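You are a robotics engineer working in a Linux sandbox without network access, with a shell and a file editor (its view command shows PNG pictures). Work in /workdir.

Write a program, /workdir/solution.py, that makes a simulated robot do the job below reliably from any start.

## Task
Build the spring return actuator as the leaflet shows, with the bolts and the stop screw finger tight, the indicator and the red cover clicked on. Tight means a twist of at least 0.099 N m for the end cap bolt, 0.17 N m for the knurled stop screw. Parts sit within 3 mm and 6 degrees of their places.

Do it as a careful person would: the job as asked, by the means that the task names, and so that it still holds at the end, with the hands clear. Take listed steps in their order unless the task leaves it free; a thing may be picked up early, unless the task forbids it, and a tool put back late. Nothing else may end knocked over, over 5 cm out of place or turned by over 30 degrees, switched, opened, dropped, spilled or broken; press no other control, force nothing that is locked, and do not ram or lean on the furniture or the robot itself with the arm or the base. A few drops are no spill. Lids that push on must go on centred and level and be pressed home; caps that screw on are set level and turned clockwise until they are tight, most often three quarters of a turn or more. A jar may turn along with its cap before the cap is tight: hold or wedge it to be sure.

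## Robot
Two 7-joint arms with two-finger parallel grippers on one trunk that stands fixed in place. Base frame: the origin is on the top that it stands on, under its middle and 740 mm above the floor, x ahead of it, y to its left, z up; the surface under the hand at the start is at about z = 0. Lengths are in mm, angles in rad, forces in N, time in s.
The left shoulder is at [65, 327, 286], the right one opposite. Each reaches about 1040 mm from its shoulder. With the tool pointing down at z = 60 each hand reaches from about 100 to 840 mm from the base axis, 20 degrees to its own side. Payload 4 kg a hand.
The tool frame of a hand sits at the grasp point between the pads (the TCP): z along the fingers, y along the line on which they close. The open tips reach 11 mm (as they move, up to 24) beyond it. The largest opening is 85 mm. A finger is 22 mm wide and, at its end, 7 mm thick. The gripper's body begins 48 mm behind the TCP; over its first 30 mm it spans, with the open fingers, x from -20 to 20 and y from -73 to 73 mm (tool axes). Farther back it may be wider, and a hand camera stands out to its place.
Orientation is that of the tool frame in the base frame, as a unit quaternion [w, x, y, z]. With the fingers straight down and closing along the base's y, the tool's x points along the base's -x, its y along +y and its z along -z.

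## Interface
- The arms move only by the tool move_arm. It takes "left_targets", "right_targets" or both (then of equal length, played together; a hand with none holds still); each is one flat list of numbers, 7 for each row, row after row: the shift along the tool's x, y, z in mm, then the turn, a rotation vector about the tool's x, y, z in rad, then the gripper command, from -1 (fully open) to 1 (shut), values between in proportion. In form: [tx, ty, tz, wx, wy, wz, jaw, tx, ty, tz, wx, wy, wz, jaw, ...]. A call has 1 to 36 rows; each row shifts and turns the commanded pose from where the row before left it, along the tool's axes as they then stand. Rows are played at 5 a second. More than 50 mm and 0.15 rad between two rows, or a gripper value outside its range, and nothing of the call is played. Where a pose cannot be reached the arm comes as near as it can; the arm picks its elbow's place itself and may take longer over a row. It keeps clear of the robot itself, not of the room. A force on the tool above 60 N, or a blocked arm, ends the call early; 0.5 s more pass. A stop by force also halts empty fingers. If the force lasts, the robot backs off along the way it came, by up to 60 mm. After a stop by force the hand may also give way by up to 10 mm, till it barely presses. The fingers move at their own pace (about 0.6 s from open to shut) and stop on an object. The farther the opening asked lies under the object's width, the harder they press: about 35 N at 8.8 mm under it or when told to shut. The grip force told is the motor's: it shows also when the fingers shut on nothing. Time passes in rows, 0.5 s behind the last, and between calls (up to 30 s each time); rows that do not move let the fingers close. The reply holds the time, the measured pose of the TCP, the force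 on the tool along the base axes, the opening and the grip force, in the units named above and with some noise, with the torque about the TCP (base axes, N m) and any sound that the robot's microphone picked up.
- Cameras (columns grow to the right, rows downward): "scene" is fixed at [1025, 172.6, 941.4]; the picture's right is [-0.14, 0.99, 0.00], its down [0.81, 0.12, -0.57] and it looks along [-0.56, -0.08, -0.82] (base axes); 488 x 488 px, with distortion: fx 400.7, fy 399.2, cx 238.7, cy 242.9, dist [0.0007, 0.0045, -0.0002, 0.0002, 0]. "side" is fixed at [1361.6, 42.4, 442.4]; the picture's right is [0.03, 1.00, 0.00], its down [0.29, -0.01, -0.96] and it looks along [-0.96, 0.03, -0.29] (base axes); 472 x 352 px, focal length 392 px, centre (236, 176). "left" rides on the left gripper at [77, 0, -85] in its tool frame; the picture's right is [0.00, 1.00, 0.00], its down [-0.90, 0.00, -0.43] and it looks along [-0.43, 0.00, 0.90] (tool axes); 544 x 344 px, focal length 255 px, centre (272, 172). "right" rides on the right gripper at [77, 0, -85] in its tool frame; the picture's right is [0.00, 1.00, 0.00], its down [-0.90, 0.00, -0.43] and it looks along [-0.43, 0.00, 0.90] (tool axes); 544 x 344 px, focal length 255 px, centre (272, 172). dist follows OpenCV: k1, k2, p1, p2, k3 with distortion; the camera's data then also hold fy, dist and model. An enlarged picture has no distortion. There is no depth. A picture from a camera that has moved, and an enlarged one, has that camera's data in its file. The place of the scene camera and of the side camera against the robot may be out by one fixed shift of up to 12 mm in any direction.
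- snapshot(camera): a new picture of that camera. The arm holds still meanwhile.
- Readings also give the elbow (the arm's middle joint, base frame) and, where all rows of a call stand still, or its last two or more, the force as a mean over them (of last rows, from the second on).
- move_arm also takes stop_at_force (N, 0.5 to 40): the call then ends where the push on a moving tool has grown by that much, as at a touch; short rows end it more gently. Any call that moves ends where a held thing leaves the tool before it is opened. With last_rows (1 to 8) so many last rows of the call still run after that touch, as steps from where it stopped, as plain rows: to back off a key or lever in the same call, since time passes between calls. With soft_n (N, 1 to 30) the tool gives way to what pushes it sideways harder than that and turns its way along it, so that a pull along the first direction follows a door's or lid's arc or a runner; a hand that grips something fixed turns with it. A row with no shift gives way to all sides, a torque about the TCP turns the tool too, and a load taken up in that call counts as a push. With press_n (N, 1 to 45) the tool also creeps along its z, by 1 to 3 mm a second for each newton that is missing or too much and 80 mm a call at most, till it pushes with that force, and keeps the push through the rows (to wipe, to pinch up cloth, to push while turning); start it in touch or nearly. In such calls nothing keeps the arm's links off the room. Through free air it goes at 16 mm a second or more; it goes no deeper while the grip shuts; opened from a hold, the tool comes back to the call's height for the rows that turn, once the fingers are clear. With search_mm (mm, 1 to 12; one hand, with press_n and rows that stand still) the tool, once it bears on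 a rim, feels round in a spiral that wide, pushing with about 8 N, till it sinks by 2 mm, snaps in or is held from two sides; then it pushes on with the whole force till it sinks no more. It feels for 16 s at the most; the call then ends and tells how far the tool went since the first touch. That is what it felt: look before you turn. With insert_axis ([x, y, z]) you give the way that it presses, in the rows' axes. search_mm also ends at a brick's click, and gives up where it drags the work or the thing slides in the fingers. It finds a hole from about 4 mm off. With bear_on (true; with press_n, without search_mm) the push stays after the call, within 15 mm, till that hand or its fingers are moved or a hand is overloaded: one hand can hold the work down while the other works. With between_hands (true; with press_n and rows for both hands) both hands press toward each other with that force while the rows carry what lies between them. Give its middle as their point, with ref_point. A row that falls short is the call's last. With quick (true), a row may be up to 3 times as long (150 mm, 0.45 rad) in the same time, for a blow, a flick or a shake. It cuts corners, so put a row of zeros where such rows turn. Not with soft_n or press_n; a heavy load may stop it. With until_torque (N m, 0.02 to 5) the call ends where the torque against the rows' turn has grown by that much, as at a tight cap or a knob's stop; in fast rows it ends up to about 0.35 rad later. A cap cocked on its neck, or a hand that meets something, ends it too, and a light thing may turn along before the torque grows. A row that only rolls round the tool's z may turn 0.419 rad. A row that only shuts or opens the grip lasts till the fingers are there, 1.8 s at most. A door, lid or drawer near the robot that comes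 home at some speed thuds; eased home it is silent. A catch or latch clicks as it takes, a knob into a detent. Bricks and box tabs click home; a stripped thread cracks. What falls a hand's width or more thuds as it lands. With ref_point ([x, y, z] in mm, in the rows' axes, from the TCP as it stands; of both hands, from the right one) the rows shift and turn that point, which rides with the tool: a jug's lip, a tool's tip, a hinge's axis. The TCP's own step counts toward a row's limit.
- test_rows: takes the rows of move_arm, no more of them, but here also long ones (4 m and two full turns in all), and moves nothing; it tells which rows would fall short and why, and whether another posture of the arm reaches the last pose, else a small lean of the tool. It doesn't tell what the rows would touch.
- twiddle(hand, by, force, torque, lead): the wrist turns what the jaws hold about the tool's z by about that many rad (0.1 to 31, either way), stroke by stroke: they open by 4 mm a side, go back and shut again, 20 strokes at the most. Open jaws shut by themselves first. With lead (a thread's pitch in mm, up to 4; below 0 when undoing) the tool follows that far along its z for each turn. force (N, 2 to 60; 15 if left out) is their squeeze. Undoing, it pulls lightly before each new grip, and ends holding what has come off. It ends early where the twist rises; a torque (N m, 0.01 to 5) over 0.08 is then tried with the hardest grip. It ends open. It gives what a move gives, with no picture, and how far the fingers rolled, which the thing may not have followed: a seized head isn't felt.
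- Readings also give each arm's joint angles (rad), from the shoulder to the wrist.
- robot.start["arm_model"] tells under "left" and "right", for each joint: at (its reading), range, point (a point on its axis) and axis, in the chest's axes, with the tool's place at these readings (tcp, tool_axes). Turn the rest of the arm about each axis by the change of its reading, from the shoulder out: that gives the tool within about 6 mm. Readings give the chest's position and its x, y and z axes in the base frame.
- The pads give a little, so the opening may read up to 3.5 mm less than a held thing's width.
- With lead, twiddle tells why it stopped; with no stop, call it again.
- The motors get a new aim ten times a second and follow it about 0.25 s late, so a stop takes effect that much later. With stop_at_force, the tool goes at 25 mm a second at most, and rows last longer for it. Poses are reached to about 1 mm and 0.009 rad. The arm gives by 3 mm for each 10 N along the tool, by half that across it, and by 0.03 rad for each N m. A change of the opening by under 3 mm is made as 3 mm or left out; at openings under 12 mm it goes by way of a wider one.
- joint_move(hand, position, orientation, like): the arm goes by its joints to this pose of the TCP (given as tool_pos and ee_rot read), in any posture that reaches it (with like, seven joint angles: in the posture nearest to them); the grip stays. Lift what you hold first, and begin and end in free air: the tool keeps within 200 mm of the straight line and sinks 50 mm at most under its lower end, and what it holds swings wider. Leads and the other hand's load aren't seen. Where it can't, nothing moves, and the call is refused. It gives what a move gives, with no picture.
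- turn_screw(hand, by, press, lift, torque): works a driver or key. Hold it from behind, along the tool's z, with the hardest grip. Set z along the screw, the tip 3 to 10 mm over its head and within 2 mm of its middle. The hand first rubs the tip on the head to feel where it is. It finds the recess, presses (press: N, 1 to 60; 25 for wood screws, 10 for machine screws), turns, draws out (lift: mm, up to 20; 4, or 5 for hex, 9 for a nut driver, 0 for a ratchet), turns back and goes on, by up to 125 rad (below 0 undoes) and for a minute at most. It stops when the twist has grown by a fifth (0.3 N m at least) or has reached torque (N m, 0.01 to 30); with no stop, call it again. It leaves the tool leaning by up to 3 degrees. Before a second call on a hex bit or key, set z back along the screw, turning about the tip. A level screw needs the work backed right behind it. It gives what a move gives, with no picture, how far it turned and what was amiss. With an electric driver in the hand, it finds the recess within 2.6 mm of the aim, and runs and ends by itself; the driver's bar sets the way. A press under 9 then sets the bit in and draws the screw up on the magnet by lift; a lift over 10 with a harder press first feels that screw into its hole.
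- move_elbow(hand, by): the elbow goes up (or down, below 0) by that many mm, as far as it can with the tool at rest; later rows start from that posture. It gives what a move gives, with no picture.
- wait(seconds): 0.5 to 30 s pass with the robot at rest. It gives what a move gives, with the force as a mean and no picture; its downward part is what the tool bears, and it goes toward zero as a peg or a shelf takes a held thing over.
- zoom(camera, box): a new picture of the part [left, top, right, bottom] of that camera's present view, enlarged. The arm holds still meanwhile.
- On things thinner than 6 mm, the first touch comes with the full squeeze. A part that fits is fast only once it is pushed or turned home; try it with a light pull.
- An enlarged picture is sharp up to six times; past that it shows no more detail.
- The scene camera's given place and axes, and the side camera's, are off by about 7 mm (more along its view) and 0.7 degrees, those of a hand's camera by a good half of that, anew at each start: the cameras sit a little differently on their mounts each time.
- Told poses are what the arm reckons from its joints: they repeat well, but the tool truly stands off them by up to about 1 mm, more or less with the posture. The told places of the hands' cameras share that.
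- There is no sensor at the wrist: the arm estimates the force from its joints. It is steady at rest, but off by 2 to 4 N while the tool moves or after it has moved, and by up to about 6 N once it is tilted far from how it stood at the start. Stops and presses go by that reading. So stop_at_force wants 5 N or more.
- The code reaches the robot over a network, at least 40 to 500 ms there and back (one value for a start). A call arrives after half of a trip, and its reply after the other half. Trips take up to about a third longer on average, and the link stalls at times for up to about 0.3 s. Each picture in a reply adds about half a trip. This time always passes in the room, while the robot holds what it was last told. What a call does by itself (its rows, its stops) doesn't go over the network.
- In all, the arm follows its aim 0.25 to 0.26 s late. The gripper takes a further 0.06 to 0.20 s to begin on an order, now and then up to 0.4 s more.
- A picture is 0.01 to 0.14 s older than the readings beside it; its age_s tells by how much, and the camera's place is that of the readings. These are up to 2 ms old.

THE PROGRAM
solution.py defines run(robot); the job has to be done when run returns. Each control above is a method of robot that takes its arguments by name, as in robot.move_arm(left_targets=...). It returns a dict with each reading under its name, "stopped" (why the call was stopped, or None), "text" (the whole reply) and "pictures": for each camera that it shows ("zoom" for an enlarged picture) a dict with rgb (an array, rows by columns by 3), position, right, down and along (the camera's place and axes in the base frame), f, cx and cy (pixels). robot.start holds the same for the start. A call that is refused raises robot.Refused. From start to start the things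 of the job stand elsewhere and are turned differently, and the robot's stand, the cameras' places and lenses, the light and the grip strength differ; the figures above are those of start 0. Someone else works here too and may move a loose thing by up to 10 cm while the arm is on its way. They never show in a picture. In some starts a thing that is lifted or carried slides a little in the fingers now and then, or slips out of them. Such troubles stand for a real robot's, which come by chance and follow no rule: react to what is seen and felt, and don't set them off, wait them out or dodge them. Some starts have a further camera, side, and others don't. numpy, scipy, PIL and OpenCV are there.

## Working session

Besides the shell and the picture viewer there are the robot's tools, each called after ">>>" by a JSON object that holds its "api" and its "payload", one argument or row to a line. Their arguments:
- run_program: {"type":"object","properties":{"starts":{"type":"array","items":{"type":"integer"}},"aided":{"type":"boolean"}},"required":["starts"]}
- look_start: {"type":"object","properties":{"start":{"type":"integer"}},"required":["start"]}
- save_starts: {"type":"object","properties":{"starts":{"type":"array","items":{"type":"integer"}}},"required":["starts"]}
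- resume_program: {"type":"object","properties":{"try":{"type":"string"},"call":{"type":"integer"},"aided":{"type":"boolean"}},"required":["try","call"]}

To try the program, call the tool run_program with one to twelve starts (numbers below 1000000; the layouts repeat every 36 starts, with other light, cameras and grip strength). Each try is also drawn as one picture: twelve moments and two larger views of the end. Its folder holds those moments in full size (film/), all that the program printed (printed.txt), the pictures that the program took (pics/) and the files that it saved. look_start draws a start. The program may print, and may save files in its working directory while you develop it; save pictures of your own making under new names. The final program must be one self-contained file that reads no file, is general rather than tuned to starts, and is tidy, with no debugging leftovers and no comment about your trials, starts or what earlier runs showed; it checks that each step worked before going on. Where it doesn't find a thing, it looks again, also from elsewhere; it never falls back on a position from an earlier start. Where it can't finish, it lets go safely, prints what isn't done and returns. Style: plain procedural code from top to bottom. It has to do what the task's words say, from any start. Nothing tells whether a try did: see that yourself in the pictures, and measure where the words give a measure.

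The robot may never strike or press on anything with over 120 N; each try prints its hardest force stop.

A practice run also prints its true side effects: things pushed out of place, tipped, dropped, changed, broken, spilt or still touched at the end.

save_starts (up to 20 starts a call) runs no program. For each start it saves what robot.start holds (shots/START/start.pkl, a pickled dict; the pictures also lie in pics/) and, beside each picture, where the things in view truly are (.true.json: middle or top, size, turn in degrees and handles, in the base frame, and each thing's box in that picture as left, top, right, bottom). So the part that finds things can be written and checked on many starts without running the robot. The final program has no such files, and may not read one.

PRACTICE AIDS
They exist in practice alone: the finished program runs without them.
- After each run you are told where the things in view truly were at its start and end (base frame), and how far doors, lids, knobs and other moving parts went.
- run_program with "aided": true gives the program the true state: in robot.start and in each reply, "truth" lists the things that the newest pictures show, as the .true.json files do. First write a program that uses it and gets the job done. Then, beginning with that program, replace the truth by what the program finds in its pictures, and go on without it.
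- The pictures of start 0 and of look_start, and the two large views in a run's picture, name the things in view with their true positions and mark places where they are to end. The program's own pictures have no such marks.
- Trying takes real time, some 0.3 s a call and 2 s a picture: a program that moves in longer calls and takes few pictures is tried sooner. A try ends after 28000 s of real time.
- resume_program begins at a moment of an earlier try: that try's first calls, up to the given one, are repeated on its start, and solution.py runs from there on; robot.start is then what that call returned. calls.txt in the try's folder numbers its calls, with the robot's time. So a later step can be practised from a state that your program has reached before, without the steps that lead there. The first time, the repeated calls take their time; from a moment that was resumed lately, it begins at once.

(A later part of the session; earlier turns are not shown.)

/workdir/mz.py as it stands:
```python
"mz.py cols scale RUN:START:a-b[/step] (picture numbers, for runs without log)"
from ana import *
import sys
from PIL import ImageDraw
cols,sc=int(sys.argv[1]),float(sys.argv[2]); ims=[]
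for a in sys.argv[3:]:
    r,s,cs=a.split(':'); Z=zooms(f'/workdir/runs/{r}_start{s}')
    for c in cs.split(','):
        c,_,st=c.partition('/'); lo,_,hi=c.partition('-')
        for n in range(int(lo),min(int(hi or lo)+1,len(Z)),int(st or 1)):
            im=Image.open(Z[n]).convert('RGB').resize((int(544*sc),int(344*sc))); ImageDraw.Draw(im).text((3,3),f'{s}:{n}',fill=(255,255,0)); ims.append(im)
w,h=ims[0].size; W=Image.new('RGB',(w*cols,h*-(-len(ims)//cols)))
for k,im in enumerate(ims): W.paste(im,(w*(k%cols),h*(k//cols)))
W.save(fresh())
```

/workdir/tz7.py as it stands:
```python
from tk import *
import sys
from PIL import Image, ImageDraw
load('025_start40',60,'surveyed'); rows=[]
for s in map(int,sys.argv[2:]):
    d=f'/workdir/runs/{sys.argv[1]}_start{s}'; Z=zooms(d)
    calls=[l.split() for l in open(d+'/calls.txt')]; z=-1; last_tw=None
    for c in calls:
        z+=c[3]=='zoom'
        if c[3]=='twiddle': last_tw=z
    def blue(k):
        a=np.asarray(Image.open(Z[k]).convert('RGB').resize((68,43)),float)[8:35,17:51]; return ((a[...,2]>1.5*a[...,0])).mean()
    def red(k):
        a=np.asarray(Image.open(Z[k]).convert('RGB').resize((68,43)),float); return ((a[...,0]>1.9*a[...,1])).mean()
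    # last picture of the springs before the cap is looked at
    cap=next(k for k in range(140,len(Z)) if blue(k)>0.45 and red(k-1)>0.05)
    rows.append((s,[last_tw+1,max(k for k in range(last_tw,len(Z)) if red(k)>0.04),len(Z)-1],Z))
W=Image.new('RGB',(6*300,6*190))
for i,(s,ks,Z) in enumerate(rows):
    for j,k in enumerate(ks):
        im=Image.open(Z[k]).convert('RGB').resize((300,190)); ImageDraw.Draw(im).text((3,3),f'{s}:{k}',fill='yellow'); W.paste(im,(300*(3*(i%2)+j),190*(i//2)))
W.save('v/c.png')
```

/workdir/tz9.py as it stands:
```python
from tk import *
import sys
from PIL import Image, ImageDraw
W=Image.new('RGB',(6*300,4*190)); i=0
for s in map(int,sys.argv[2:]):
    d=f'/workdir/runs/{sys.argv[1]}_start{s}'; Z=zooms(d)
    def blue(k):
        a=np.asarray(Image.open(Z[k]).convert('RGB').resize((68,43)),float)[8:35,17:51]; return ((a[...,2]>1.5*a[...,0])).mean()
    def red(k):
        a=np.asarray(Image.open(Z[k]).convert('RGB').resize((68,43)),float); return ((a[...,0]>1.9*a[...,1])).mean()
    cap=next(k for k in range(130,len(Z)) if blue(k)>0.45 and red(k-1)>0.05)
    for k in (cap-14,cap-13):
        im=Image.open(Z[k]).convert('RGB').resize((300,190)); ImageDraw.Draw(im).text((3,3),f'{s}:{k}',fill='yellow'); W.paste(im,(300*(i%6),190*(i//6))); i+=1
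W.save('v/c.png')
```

>>> {"api": "run_program", "payload": {
  "starts": [121,125,126,127,128,129,130,131,132,133,134,135]
}}

```text
start 121: the program ran to its end; ended at 2493 s after 719 calls; force stops 0; side effects: none; picture: runs/035_start121/film.png
truly, at the start (base frame, mm): actuator pinion middle [573.0, 149.0, 19.0], turned 45.0 degrees; pinion bush middle [609.0, 194.0, 23.0], turned 45.0 degrees; thrust collar middle [650.0, 227.0, 21.0], turned 45.0 degrees; actuator piston middle [277.0, -42.0, 46.0], turned 168.0 degrees; return spring middle [428.0, -56.0, 19.0], turned 40.0 degrees; return spring middle [510.0, 32.0, 19.0], turned -129.0 degrees; return spring middle [439.0, -8.0, 19.0], turned -119.0 degrees; return spring middle [165.0, -235.0, 19.0], turned -132.0 degrees; return spring middle [385.0, -155.0, 19.0], turned -157.0 degrees; return spring middle [139.0, -212.0, 19.0], turned -133.0 degrees; end cap seal middle [138.0, -67.0, 17.0], turned 45.0 degrees; actuator end cap middle [199.0, 206.0, 26.0], turned -28.0 degrees; sealing washer middle [517.0, 260.0, 16.0], turned 45.0 degrees; indicator cap middle [689.0, 265.0, 25.0], turned 45.0 degrees; end cap bolt middle [430.0, 275.0, 34.0], turned 45.0 degrees; end cap bolt middle [462.0, 307.0, 34.0], turned 45.0 degrees
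truly, at the end (base frame, mm): actuator pinion middle [375.0, 120.0, 99.0], turned 45.0 degrees; pinion bush middle [397.0, 98.0, 100.0], turned 45.0 degrees; thrust collar middle [408.0, 87.0, 99.0], turned 45.0 degrees; actuator piston middle [478.0, 45.0, 40.0], turned -29.0 degrees; return spring middle [428.0, -56.0, 19.0], turned 40.0 degrees; return spring middle [252.0, 30.0, 8.0], turned 180.0 degrees; return spring middle [206.0, -9.0, 19.0], turned -120.0 degrees; return spring middle [165.0, -235.0, 19.0], turned -132.0 degrees; return spring middle [385.0, -155.0, 19.0], turned -157.0 degrees; return spring middle [139.0, -212.0, 19.0], turned -133.0 degrees; end cap seal middle [138.0, -67.0, 17.0], turned 45.0 degrees; actuator end cap middle [199.0, 206.0, 26.0], turned -28.0 degrees; sealing washer middle [517.0, 260.0, 16.0], turned 45.0 degrees; indicator cap middle [417.0, 78.0, 99.0], turned 45.0 degrees; end cap bolt middle [430.0, 275.0, 34.0], turned 45.0 degrees; end cap bolt middle [462.0, 307.0, 34.0], turned 45.0 degrees
Trying again: the piston is not where it was.
Taking another way: it found no way there; nothing moved.
Taking another way: it found no way there; nothing moved.
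Taking another way: it found no way there; nothing moved.
Taking another way: it found no way there; nothing moved.
Trying again: no clear way leads to a pose.
Stopped: the piston could not be fitted.
Not done: piston, springs, seal, end cap, bolts, washer, stop screw, cover, last check.

start 125: the program ran to its end; ended at 2222 s after 905 calls; force stops 0; side effects: none; picture: runs/035_start125/film.png
truly, at the start (base frame, mm): actuator pinion middle [573.0, 149.0, 19.0], turned 45.0 degrees; pinion bush middle [609.0, 194.0, 23.0], turned 45.0 degrees; thrust collar middle [650.0, 227.0, 21.0], turned 45.0 degrees; actuator piston middle [270.0, 216.0, 18.0], turned 164.0 degrees; return spring middle [136.0, 144.0, 19.0], turned -160.0 degrees; return spring middle [293.0, -280.0, 19.0], turned 10.0 degrees; return spring middle [407.0, -55.0, 8.0], turned 133.0 degrees; return spring middle [249.0, 12.0, 19.0], turned -171.0 degrees; return spring middle [351.0, -177.0, 19.0], turned -51.0 degrees; end cap seal middle [138.0, -67.0, 17.0], turned 45.0 degrees; actuator end cap middle [481.0, 72.0, 26.0], turned 38.0 degrees; sealing washer middle [517.0, 260.0, 16.0], turned 45.0 degrees; indicator cap middle [689.0, 265.0, 25.0], turned 45.0 degrees; end cap bolt middle [430.0, 275.0, 34.0], turned 45.0 degrees; end cap bolt middle [462.0, 307.0, 34.0], turned 45.0 degrees; end cap bolt middle [495.0, 340.0, 34.0], turned 45.0 degrees
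truly, at the end (base frame, mm): actuator pinion middle [375.0, 120.0, 100.0], turned 45.0 degrees; pinion bush middle [397.0, 98.0, 100.0], turned 45.0 degrees; thrust collar middle [408.0, 87.0, 99.0], turned 45.0 degrees; actuator piston middle [365.0, 131.0, 125.0], turned 44.0 degrees; return spring middle [358.0, 155.0, 163.0], turned 114.0 degrees; return spring middle [388.0, 124.0, 163.0], turned -22.0 degrees; actuator end cap middle [365.0, 131.0, 180.0], turned 45.0 degrees; sealing washer middle [365.0, 131.0, 205.0], turned 60.0 degrees; indicator cap middle [417.0, 79.0, 100.0], turned 45.0 degrees; end cap bolt middle [364.0, 80.0, 170.0], turned 54.0 degrees; end cap bolt middle [364.0, 182.0, 170.0], turned 13.0 degrees; end cap bolt middle [415.0, 131.0, 170.0], turned 70.0 degrees; end cap bolt middle [313.0, 131.0, 170.0], turned -4.0 degrees; knurled stop screw middle [365.0, 131.0, 199.0], turned 59.0 degrees; stop screw cover middle [365.0, 131.0, 217.0], turned -18.0 degrees; spring return actuator leaflet middle [393.0, 511.0, 133.0], turned 47.0 degrees
The actuator is built.

start 126: the program ran to its end; ended at 2161 s after 897 calls; force stops 0; side effects: none; picture: runs/035_start126/film.png
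truly, at the start (base frame, mm): actuator pinion middle [573.0, 219.0, 19.0], turned 45.0 degrees; pinion bush middle [609.0, 265.0, 23.0], turned 45.0 degrees; thrust collar middle [650.0, 297.0, 21.0], turned 45.0 degrees; actuator piston middle [284.0, 20.0, 47.0], turned 116.0 degrees; return spring middle [408.0, 56.0, 19.0], turned 167.0 degrees; return spring middle [109.0, -137.0, 19.0], turned 132.0 degrees; return spring middle [186.0, -250.0, 19.0], turned 25.0 degrees; return spring middle [336.0, -128.0, 19.0], turned -140.0 degrees; return spring middle [426.0, 13.0, 19.0], turned -130.0 degrees; return spring middle [421.0, 127.0, 19.0], turned 40.0 degrees; end cap seal middle [138.0, 4.0, 17.0], turned 45.0 degrees; actuator end cap middle [507.0, 88.0, 26.0], turned -36.0 degrees; sealing washer middle [517.0, 331.0, 16.0], turned 45.0 degrees; indicator cap middle [689.0, 335.0, 25.0], turned 45.0 degrees; end cap bolt middle [430.0, 345.0, 34.0], turned 45.0 degrees; end cap bolt middle [462.0, 378.0, 34.0], turned 45.0 degrees
truly, at the end (base frame, mm): actuator pinion middle [375.0, 191.0, 99.0], turned 45.0 degrees; pinion bush middle [397.0, 169.0, 100.0], turned 45.0 degrees; thrust collar middle [408.0, 158.0, 99.0], turned 45.0 degrees; actuator piston middle [365.0, 201.0, 125.0], turned 45.0 degrees; return spring middle [358.0, 226.0, 163.0], turned 137.0 degrees; return spring middle [341.0, 208.0, 163.0], turned -78.0 degrees; return spring middle [382.0, 219.0, 163.0], turned 23.0 degrees; return spring middle [371.0, 177.0, 163.0], turned -68.0 degrees; return spring middle [388.0, 195.0, 163.0], turned -101.0 degrees; return spring middle [347.0, 184.0, 163.0], turned 40.0 degrees; end cap seal middle [365.0, 202.0, 152.0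], turned 164.0 degrees; actuator end cap middle [364.0, 202.0, 180.0], turned -46.0 degrees; sealing washer middle [365.0, 201.0, 205.0], turned 60.0 degrees; indicator cap middle [417.0, 149.0, 99.0], turned 45.0 degrees; end cap bolt middle [313.0, 202.0, 170.0], turned 2.0 degrees; end cap bolt middle [415.0, 202.0, 170.0], turned 28.0 degrees
The actuator is built.

start 127: the program ran to its end; ended at 2272 s after 884 calls; force stops 0; side effects: none; picture: runs/035_start127/film.png
truly, at the start (base frame, mm): actuator pinion middle [608.0, 184.0, 19.0], turned 45.0 degrees; pinion bush middle [645.0, 229.0, 23.0], turned 45.0 degrees; thrust collar middle [686.0, 262.0, 21.0], turned 45.0 degrees; actuator piston middle [529.0, 116.0, 29.0], turned -2.0 degrees; return spring middle [309.0, -202.0, 19.0], turned 91.0 degrees; return spring middle [513.0, 34.0, 19.0], turned -71.0 degrees; return spring middle [141.0, -209.0, 19.0], turned -8.0 degrees; return spring middle [438.0, 11.0, 19.0], turned -16.0 degrees; return spring middle [233.0, 177.0, 19.0], turned -80.0 degrees; return spring middle [190.0, 134.0, 19.0], turned 81.0 degrees; end cap seal middle [174.0, -35.0, 17.0], turned 45.0 degrees; actuator end cap middle [250.0, 77.0, 26.0], turned -50.0 degrees; sealing washer middle [553.0, 296.0, 16.0], turned 45.0 degrees; indicator cap middle [724.0, 300.0, 25.0], turned 45.0 degrees; end cap bolt middle [465.0, 310.0, 34.0], turned 45.0 degrees; end cap bolt middle [498.0, 342.0, 34.0], turned 45.0 degrees
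truly, at the end (base frame, mm): actuator pinion middle [410.0, 156.0, 99.0], turned 45.0 degrees; pinion bush middle [433.0, 133.0, 100.0], turned 45.0 degrees; thrust collar middle [443.0, 122.0, 99.0], turned 45.0 degrees; actuator piston middle [400.0, 166.0, 125.0], turned 45.0 degrees; return spring middle [394.0, 190.0, 163.0], turned -150.0 degrees; return spring middle [424.0, 159.0, 163.0], turned -41.0 degrees; return spring middle [417.0, 184.0, 163.0], turned 13.0 degrees; return spring middle [383.0, 149.0, 163.0], turned 42.0 degrees; return spring middle [406.0, 142.0, 163.0], turned -109.0 degrees; end cap seal middle [400.0, 166.0, 152.0], turned -75.0 degrees; actuator end cap middle [400.0, 166.0, 180.0], turned -45.0 degrees; sealing washer middle [400.0, 166.0, 205.0], turned 60.0 degrees; indicator cap middle [452.0, 114.0, 99.0], turned 45.0 degrees; end cap bolt middle [399.0, 115.0, 170.0], turned 6.0 degrees; end cap bolt middle [399.0, 217.0, 170.0], turned 89.0 degrees; end cap bolt middle [450.0, 166.0, 170.0], turned 69.0 degrees
Trying again: the cover is not where it was.
The actuator is built.

start 128: the program ran to its end; ended at 2164 s after 855 calls; force stops 0; side effects: none; picture: runs/035_start128/film.png
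truly, at the start (base frame, mm): actuator pinion middle [573.0, 148.0, 19.0], turned 45.0 degrees; pinion bush middle [610.0, 194.0, 23.0], turned 45.0 degrees; thrust collar middle [651.0, 226.0, 21.0], turned 45.0 degrees; actuator piston middle [508.0, -3.0, 18.0], turned 143.0 degrees; return spring middle [278.0, -267.0, 19.0], turned -7.0 degrees; return spring middle [327.0, -171.0, 19.0], turned 180.0 degrees; return spring middle [242.0, 81.0, 19.0], turned -139.0 degrees; return spring middle [205.0, 7.0, 19.0], turned 152.0 degrees; return spring middle [256.0, -34.0, 19.0], turned 95.0 degrees; return spring middle [398.0, -140.0, 19.0], turned -49.0 degrees; end cap seal middle [144.0, -72.0, 17.0], turned 45.0 degrees; actuator end cap middle [215.0, 206.0, 26.0], turned -75.0 degrees; sealing washer middle [518.0, 260.0, 16.0], turned 45.0 degrees; indicator cap middle [689.0, 264.0, 25.0], turned 45.0 degrees; end cap bolt middle [430.0, 274.0, 34.0], turned 45.0 degrees; end cap bolt middle [462.0, 307.0, 34.0], turned 45.0 degrees
truly, at the end (base frame, mm): actuator pinion middle [375.0, 120.0, 99.0], turned 45.0 degrees; pinion bush middle [398.0, 98.0, 100.0], turned 45.0 degrees; thrust collar middle [408.0, 87.0, 99.0], turned 45.0 degrees; actuator piston middle [364.0, 130.0, 125.0], turned 45.0 degrees; return spring middle [340.0, 137.0, 163.0], turned 53.0 degrees; return spring middle [347.0, 113.0, 163.0], turned -120.0 degrees; return spring middle [371.0, 107.0, 163.0], turned -19.0 degrees; return spring middle [382.0, 148.0, 163.0], turned -146.0 degrees; return spring middle [357.0, 154.0, 163.0], turned -176.0 degrees; return spring middle [389.0, 124.0, 163.0], turned -18.0 degrees; end cap seal middle [365.0, 131.0, 152.0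], turned 165.0 degrees; actuator end cap middle [365.0, 131.0, 180.0], turned 135.0 degrees; sealing washer middle [365.0, 130.0, 205.0], turned 60.0 degrees; indicator cap middle [417.0, 78.0, 99.0], turned 45.0 degrees; end cap bolt middle [415.0, 131.0, 170.0], turned 7.0 degrees; end cap bolt middle [313.0, 131.0, 170.0], turned 56.0 degrees
The actuator is built.

start 129: the program ran to its end; ended at 2249 s after 852 calls; force stops 0; side effects: none; picture: runs/035_start129/film.png
truly, at the start (base frame, mm): actuator pinion middle [573.0, 219.0, 19.0], turned 45.0 degrees; pinion bush middle [609.0, 265.0, 23.0], turned 45.0 degrees; thrust collar middle [650.0, 297.0, 21.0], turned 45.0 degrees; actuator piston middle [390.0, 35.0, 21.0], turned -178.0 degrees; return spring middle [41.0, -137.0, 19.0], turned -108.0 degrees; return spring middle [309.0, -60.0, 14.0], turned -54.0 degrees; return spring middle [176.0, -225.0, 19.0], turned -41.0 degrees; return spring middle [547.0, 33.0, 19.0], turned -44.0 degrees; return spring middle [223.0, 258.0, 19.0], turned -25.0 degrees; return spring middle [270.0, 92.0, 19.0], turned -19.0 degrees; end cap seal middle [138.0, 4.0, 17.0], turned 45.0 degrees; actuator end cap middle [271.0, -198.0, 26.0], turned -61.0 degrees; sealing washer middle [517.0, 331.0, 16.0], turned 45.0 degrees; indicator cap middle [689.0, 335.0, 25.0], turned 45.0 degrees; end cap bolt middle [430.0, 345.0, 34.0], turned 45.0 degrees; end cap bolt middle [462.0, 378.0, 34.0], turned 45.0 degrees
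truly, at the end (base frame, mm): actuator pinion middle [375.0, 191.0, 99.0], turned 45.0 degrees; pinion bush middle [398.0, 169.0, 100.0], turned 45.0 degrees; thrust collar middle [408.0, 158.0, 99.0], turned 45.0 degrees; actuator piston middle [364.0, 201.0, 125.0], turned 45.0 degrees; return spring middle [339.0, 208.0, 163.0], turned 72.0 degrees; return spring middle [381.0, 219.0, 163.0], turned -66.0 degrees; return spring middle [388.0, 195.0, 163.0], turned -44.0 degrees; return spring middle [358.0, 226.0, 163.0], turned 6.0 degrees; return spring middle [346.0, 184.0, 163.0], turned 26.0 degrees; end cap seal middle [364.0, 201.0, 152.0], turned -15.0 degrees; actuator end cap middle [364.0, 201.0, 180.0], turned 45.0 degrees; sealing washer middle [364.0, 201.0, 205.0], turned 75.0 degrees; indicator cap middle [417.0, 149.0, 99.0], turned 45.0 degrees; end cap bolt middle [364.0, 151.0, 170.0], turned 67.0 degrees; end cap bolt middle [364.0, 253.0, 170.0], turned 28.0 degrees; end cap bolt middle [415.0, 202.0, 170.0], turned 85.0 degrees
The actuator is built.

start 130: the program ran to its end; ended at 2355 s after 898 calls; force stops 0; side effects: none; picture: runs/035_start130/film.png
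truly, at the start (base frame, mm): actuator pinion middle [608.0, 184.0, 19.0], turned 45.0 degrees; pinion bush middle [645.0, 229.0, 23.0], turned 45.0 degrees; thrust collar middle [686.0, 262.0, 21.0], turned 45.0 degrees; actuator piston middle [288.0, -210.0, 18.0], turned -149.0 degrees; return spring middle [379.0, -162.0, 19.0], turned 41.0 degrees; return spring middle [492.0, 40.0, 19.0], turned -34.0 degrees; return spring middle [423.0, -123.0, 19.0], turned -10.0 degrees; return spring middle [123.0, -121.0, 19.0], turned 46.0 degrees; return spring middle [314.0, -31.0, 25.0], turned -88.0 degrees; return spring middle [117.0, -202.0, 19.0], turned -28.0 degrees; end cap seal middle [173.0, -32.0, 17.0], turned 45.0 degrees; actuator end cap middle [239.0, 236.0, 26.0], turned -164.0 degrees; sealing washer middle [553.0, 296.0, 16.0], turned 45.0 degrees; indicator cap middle [724.0, 300.0, 25.0], turned 45.0 degrees; end cap bolt middle [465.0, 310.0, 34.0], turned 45.0 degrees; end cap bolt middle [498.0, 342.0, 34.0], turned 45.0 degrees
truly, at the end (base frame, mm): actuator pinion middle [410.0, 156.0, 99.0], turned 45.0 degrees; pinion bush middle [433.0, 133.0, 100.0], turned 45.0 degrees; thrust collar middle [443.0, 122.0, 99.0], turned 45.0 degrees; actuator piston middle [400.0, 166.0, 125.0], turned 45.0 degrees; return spring middle [393.0, 191.0, 163.0], turned 147.0 degrees; return spring middle [424.0, 160.0, 163.0], turned -34.0 degrees; return spring middle [383.0, 148.0, 163.0], turned 51.0 degrees; return spring middle [376.0, 173.0, 163.0], turned 166.0 degrees; return spring middle [406.0, 143.0, 163.0], turned 79.0 degrees; return spring middle [418.0, 184.0, 163.0], turned -28.0 degrees; end cap seal middle [400.0, 166.0,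 152.0], turned -75.0 degrees; actuator end cap middle [399.0, 167.0, 180.0], turned 45.0 degrees; sealing washer middle [399.0, 167.0, 205.0], turned 60.0 degrees; indicator cap middle [452.0, 114.0, 99.0], turned 45.0 degrees; end cap bolt middle [399.0, 115.0, 170.0], turned 67.0 degrees; end cap bolt middle [399.0, 217.0, 170.0], turned 28.0 degrees
The actuator is built.

start 131: the program ran to its end; ended at 2149 s after 894 calls; force stops 0; side effects: none; picture: runs/035_start131/film.png
truly, at the start (base frame, mm): actuator pinion middle [502.0, 78.0, 19.0], turned 45.0 degrees; pinion bush middle [539.0, 123.0, 23.0], turned 45.0 degrees; thrust collar middle [580.0, 156.0, 21.0], turned 45.0 degrees; actuator piston middle [386.0, -58.0, 18.0], turned 102.0 degrees; return spring middle [257.0, -339.0, 19.0], turned -140.0 degrees; return spring middle [221.0, -46.0, 19.0], turned -153.0 degrees; return spring middle [221.0, -256.0, 19.0], turned -18.0 degrees; return spring middle [260.0, -85.0, 25.0], turned 5.0 degrees; return spring middle [361.0, -217.0, 19.0], turned 179.0 degrees; return spring middle [287.0, -275.0, 19.0], turned 114.0 degrees; end cap seal middle [67.0, -138.0, 17.0], turned 45.0 degrees; actuator end cap middle [163.0, 153.0, 26.0], turned -7.0 degrees; sealing washer middle [447.0, 190.0, 16.0], turned 45.0 degrees; indicator cap middle [618.0, 194.0, 25.0], turned 45.0 degrees; end cap bolt middle [359.0, 204.0, 34.0], turned 45.0 degrees; end cap bolt middle [392.0, 236.0, 34.0], turned 45.0 degrees
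truly, at the end (base frame, mm): actuator pinion middle [304.0, 50.0, 99.0], turned 45.0 degrees; pinion bush middle [327.0, 27.0, 100.0], turned 45.0 degrees; thrust collar middle [337.0, 16.0, 99.0], turned 45.0 degrees; actuator piston middle [294.0, 60.0, 125.0], turned 45.0 degrees; return spring middle [311.0, 78.0, 163.0], turned -81.0 degrees; return spring middle [300.0, 35.0, 163.0], turned -93.0 degrees; return spring middle [270.0, 66.0, 163.0], turned -33.0 degrees; return spring middle [276.0, 43.0, 163.0], turned 19.0 degrees; return spring middle [318.0, 53.0, 163.0], turned -151.0 degrees; return spring middle [288.0, 84.0, 163.0], turned -141.0 degrees; end cap seal middle [293.0, 60.0, 152.0], turned 135.0 degrees; actuator end cap middle [294.0, 60.0, 180.0], turned 45.0 degrees; sealing washer middle [294.0, 60.0, 205.0], turned 45.0 degrees; indicator cap middle [346.0, 8.0, 99.0], turned 45.0 degrees; end cap bolt middle [293.0, 9.0, 170.0], turned 36.0 degrees; end cap bolt middle [293.0, 111.0, 170.0], turned -2.0 degrees
The actuator is built.

start 132: the program ran to its end; ended at 2294 s after 856 calls; force stops 0; side effects: none; picture: runs/035_start132/film.png
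truly, at the start (base frame, mm): actuator pinion middle [608.0, 184.0, 19.0], turned 45.0 degrees; pinion bush middle [645.0, 229.0, 23.0], turned 45.0 degrees; thrust collar middle [686.0, 262.0, 21.0], turned 45.0 degrees; actuator piston middle [533.0, 25.0, 18.0], turned -35.0 degrees; return spring middle [375.0, -210.0, 19.0], turned 50.0 degrees; return spring middle [328.0, -14.0, 25.0], turned 84.0 degrees; return spring middle [413.0, -180.0, 19.0], turned 119.0 degrees; return spring middle [303.0, 33.0, 19.0], turned 16.0 degrees; return spring middle [197.0, -217.0, 19.0], turned 143.0 degrees; return spring middle [280.0, 103.0, 19.0], turned 53.0 degrees; end cap seal middle [173.0, -32.0, 17.0], turned 45.0 degrees; actuator end cap middle [454.0, -100.0, 26.0], turned -57.0 degrees; sealing washer middle [553.0, 296.0, 16.0], turned 45.0 degrees; indicator cap middle [724.0, 300.0, 25.0], turned 45.0 degrees; end cap bolt middle [465.0, 310.0, 34.0], turned 45.0 degrees; end cap bolt middle [498.0, 342.0, 34.0], turned 45.0 degrees
truly, at the end (base frame, mm): actuator pinion middle [410.0, 156.0, 99.0], turned 45.0 degrees; pinion bush middle [433.0, 133.0, 100.0], turned 45.0 degrees; thrust collar middle [443.0, 122.0, 99.0], turned 45.0 degrees; actuator piston middle [400.0, 166.0, 125.0], turned 45.0 degrees; return spring middle [383.0, 148.0, 163.0], turned 110.0 degrees; return spring middle [393.0, 190.0, 163.0], turned -36.0 degrees; return spring middle [424.0, 159.0, 163.0], turned 149.0 degrees; return spring middle [417.0, 184.0, 163.0], turned 144.0 degrees; actuator end cap middle [400.0, 166.0, 180.0], turned -45.0 degrees; sealing washer middle [400.0, 166.0, 205.0], turned 58.0 degrees; indicator cap middle [452.0, 114.0,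 99.0], turned 45.0 degrees; end cap bolt middle [349.0, 166.0, 170.0], turned 1.0 degrees; end cap bolt middle [450.0, 166.0, 170.0], turned 75.0 degrees; end cap bolt middle [400.0, 115.0, 170.0], turned 9.0 degrees; end cap bolt middle [400.0, 217.0, 170.0], turned 87.0 degrees; knurled stop screw middle [400.0, 166.0, 199.0], turned 54.0 degrees
The actuator is built.

start 133: the program ran to its end; ended at 2229 s after 861 calls; force stops 0; side effects: none; picture: runs/035_start133/film.png
truly, at the start (base frame, mm): actuator pinion middle [573.0, 149.0, 19.0], turned 45.0 degrees; pinion bush middle [609.0, 194.0, 23.0], turned 45.0 degrees; thrust collar middle [650.0, 227.0, 21.0], turned 45.0 degrees; actuator piston middle [450.0, -42.0, 18.0], turned -146.0 degrees; return spring middle [218.0, -3.0, 19.0], turned -158.0 degrees; return spring middle [140.0, -253.0, 19.0], turned -68.0 degrees; return spring middle [554.0, 46.0, 19.0], turned 76.0 degrees; return spring middle [237.0, -324.0, 19.0], turned 141.0 degrees; return spring middle [142.0, -169.0, 19.0], turned 31.0 degrees; return spring middle [230.0, -39.0, 19.0], turned -44.0 degrees; end cap seal middle [138.0, -67.0, 17.0], turned 45.0 degrees; actuator end cap middle [217.0, 203.0, 26.0], turned 32.0 degrees; sealing washer middle [517.0, 260.0, 16.0], turned 45.0 degrees; indicator cap middle [689.0, 265.0, 25.0], turned 45.0 degrees; end cap bolt middle [430.0, 275.0, 34.0], turned 45.0 degrees; end cap bolt middle [462.0, 307.0, 34.0], turned 45.0 degrees
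truly, at the end (base frame, mm): actuator pinion middle [375.0, 120.0, 99.0], turned 45.0 degrees; pinion bush middle [398.0, 98.0, 100.0], turned 45.0 degrees; thrust collar middle [408.0, 87.0, 99.0], turned 45.0 degrees; actuator piston middle [364.0, 131.0, 125.0], turned 44.0 degrees; return spring middle [359.0, 155.0, 163.0], turned -55.0 degrees; return spring middle [382.0, 148.0, 163.0], turned -114.0 degrees; return spring middle [388.0, 123.0, 163.0], turned 76.0 degrees; return spring middle [341.0, 138.0, 163.0], turned -146.0 degrees; return spring middle [347.0, 113.0, 163.0], turned 44.0 degrees; end cap seal middle [364.0, 131.0, 152.0], turned 104.0 degrees; actuator end cap middle [364.0, 131.0, 180.0], turned 45.0 degrees; sealing washer middle [364.0, 131.0, 205.0], turned 60.0 degrees; indicator cap middle [417.0, 78.0, 99.0], turned 45.0 degrees; end cap bolt middle [313.0, 131.0, 170.0], turned 50.0 degrees; end cap bolt middle [415.0, 131.0, 170.0], turned 14.0 degrees; end cap bolt middle [364.0, 80.0, 170.0], turned 54.0 degrees
The actuator is built.

start 134: the program ran to its end; ended at 2491 s after 952 calls; force stops 0; side effects: none; picture: runs/035_start134/film.png
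truly, at the start (base frame, mm): actuator pinion middle [573.0, 219.0, 19.0], turned 45.0 degrees; pinion bush middle [610.0, 264.0, 23.0], turned 45.0 degrees; thrust collar middle [651.0, 297.0, 21.0], turned 45.0 degrees; actuator piston middle [319.0, -173.0, 18.0], turned 175.0 degrees; return spring middle [473.0, -10.0, 19.0], turned 170.0 degrees; return spring middle [65.0, 154.0, 19.0], turned -128.0 degrees; return spring middle [299.0, 22.0, 25.0], turned 53.0 degrees; return spring middle [65.0, 56.0, 19.0], turned 93.0 degrees; return spring middle [189.0, 276.0, 19.0], turned -102.0 degrees; return spring middle [262.0, 268.0, 19.0], turned 40.0 degrees; end cap seal middle [138.0, 4.0, 17.0], turned 45.0 degrees; actuator end cap middle [236.0, 114.0, 26.0], turned 152.0 degrees; sealing washer middle [518.0, 331.0, 16.0], turned 45.0 degrees; indicator cap middle [689.0, 335.0, 25.0], turned 45.0 degrees; end cap bolt middle [430.0, 345.0, 34.0], turned 45.0 degrees; end cap bolt middle [462.0, 378.0, 34.0], turned 45.0 degrees
truly, at the end (base frame, mm): actuator pinion middle [375.0, 191.0, 99.0], turned 45.0 degrees; pinion bush middle [398.0, 168.0, 100.0], turned 45.0 degrees; thrust collar middle [408.0, 158.0, 99.0], turned 45.0 degrees; actuator piston middle [364.0, 201.0, 125.0], turned 45.0 degrees; return spring middle [388.0, 195.0, 163.0], turned -159.0 degrees; return spring middle [358.0, 225.0, 163.0], turned -55.0 degrees; return spring middle [341.0, 207.0, 163.0], turned 64.0 degrees; return spring middle [370.0, 177.0, 163.0], turned -57.0 degrees; return spring middle [347.0, 183.0, 163.0], turned -80.0 degrees; end cap seal middle [364.0, 201.0, 152.0], turned 165.0 degrees; actuator end cap middle [364.0, 202.0, 180.0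], turned 135.0 degrees; sealing washer middle [364.0, 201.0, 205.0], turned 76.0 degrees; indicator cap middle [417.0, 149.0, 99.0], turned 45.0 degrees; end cap bolt middle [364.0, 252.0, 170.0], turned 78.0 degrees; end cap bolt middle [364.0, 151.0, 170.0], turned 75.0 degrees; end cap bolt middle [313.0, 202.0, 170.0], turned 53.0 degrees
The actuator is built.

start 135: the program ran to its end; ended at 2960 s after 1186 calls; force stops 0; side effects: none; picture: runs/035_start135/film.png
truly, at the start (base frame, mm): actuator pinion middle [573.0, 148.0, 19.0], turned 45.0 degrees; pinion bush middle [610.0, 194.0, 23.0], turned 45.0 degrees; thrust collar middle [651.0, 226.0, 21.0], turned 45.0 degrees; actuator piston middle [356.0, -200.0, 18.0], turned 34.0 degrees; return spring middle [253.0, -282.0, 19.0], turned 134.0 degrees; return spring middle [427.0, 88.0, 19.0], turned 140.0 degrees; return spring middle [183.0, 173.0, 19.0], turned -118.0 degrees; return spring middle [284.0, -8.0, 19.0], turned 90.0 degrees; return spring middle [172.0, -128.0, 19.0], turned -124.0 degrees; end cap seal middle [138.0, -67.0, 17.0], turned 45.0 degrees; actuator end cap middle [59.0, -162.0, 26.0], turned 42.0 degrees; sealing washer middle [518.0, 260.0, 16.0], turned 45.0 degrees; indicator cap middle [689.0, 264.0, 25.0], turned 45.0 degrees; end cap bolt middle [430.0, 274.0, 34.0], turned 45.0 degrees; end cap bolt middle [462.0, 307.0, 34.0], turned 45.0 degrees; end cap bolt middle [495.0, 339.0, 34.0], turned 45.0 degrees
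truly, at the end (base frame, mm): actuator pinion middle [375.0, 120.0, 99.0], turned 45.0 degrees; pinion bush middle [398.0, 98.0, 100.0], turned 45.0 degrees; thrust collar middle [408.0, 87.0, 99.0], turned 45.0 degrees; actuator piston middle [364.0, 130.0, 125.0], turned 46.0 degrees; return spring middle [382.0, 149.0, 163.0], turned -150.0 degrees; return spring middle [389.0, 124.0, 163.0], turned 111.0 degrees; return spring middle [358.0, 155.0, 163.0], turned -180.0 degrees; return spring middle [371.0, 107.0, 163.0], turned -20.0 degrees; end cap seal middle [364.0, 130.0, 152.0], turned -128.0 degrees; actuator end cap middle [364.0, 131.0, 180.0], turned -135.0 degrees; sealing washer middle [364.0, 131.0, 205.0], turned -119.0 degrees; indicator cap middle [417.0, 78.0, 99.0], turned 45.0 degrees; end cap bolt middle [364.0, 80.0, 170.0], turned 50.0 degrees; end cap bolt middle [364.0, 182.0, 170.0], turned 13.0 degrees; end cap bolt middle [415.0, 131.0, 170.0], turned 69.0 degrees; end cap bolt middle [313.0, 131.0, 170.0], turned 55.0 degrees
Trying again: a move was cut short (stopped in row 3 (left hand): the held thing left the tool; the commanded pose is now the measured one).
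Trying again: a move was cut short (stopped (left hand): the held thing left the tool; the commanded pose is now the measured one).
Trying again: the fingers did not close on the seal.
Trying again: the fingers did not close on the seal.
Trying again: the fingers did not close on the seal.
Trying again: the fingers did not close on the seal.
Trying again: the fingers did not close on the seal.
Trying again: the fingers did not close on the seal.
Trying again: a move was cut short (stopped in row 1 (left hand): the held thing left the tool; the commanded pose is now the measured one).
The actuator is built.
```

```bash
cd /workdir && export OMP_NUM_THREADS=1 && cmp solution.py keep_final_G.py; python3 tz7.py 035 125 126 127 128 129 130 131 132 133 134 135 && cp v/c.png v/c7.png && python3 tz9.py 035 125 126 127 128 129 130 131 132 133 134 135 && cp v/c.png v/c9.png
```

```text
(no output)
```

View /workdir/v/c7.png

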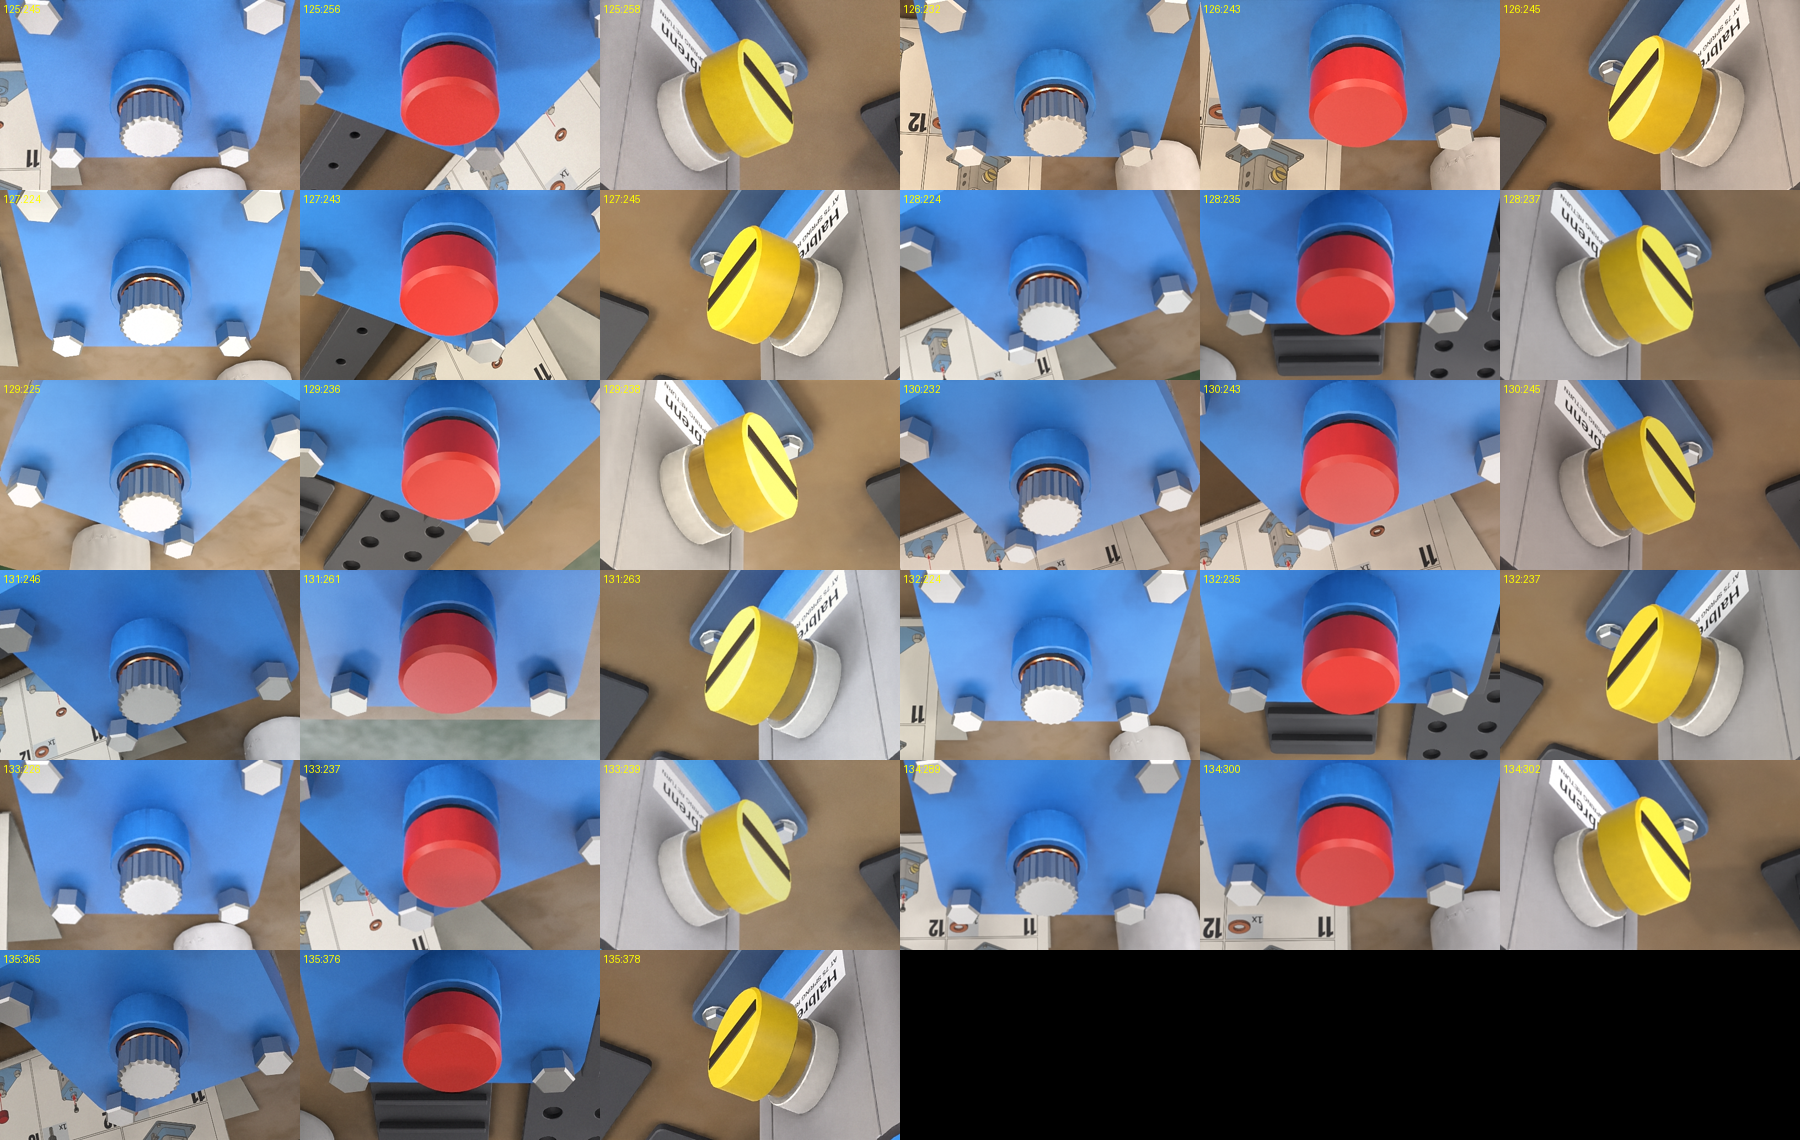

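View /workdir/v/c9.png

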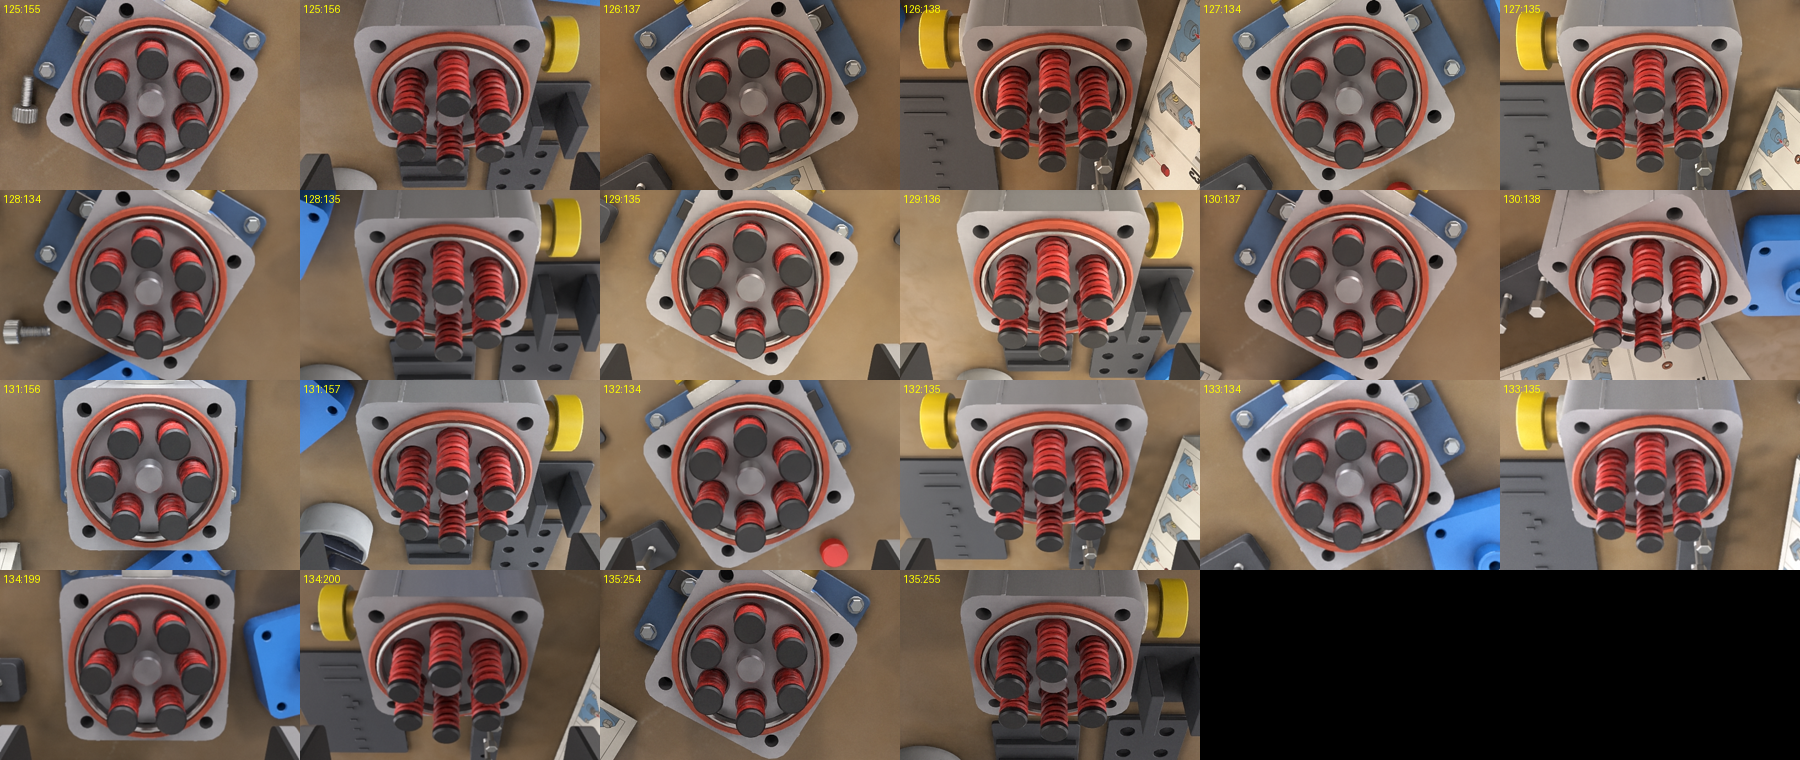

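```bash
cd /workdir && export OMP_NUM_THREADS=1; ls runs/035_start121/pics/*zoom*.png | wc -l; python3 mz.py 7 0.47 035:121:68-72,94-230/2
```

```text
263
```

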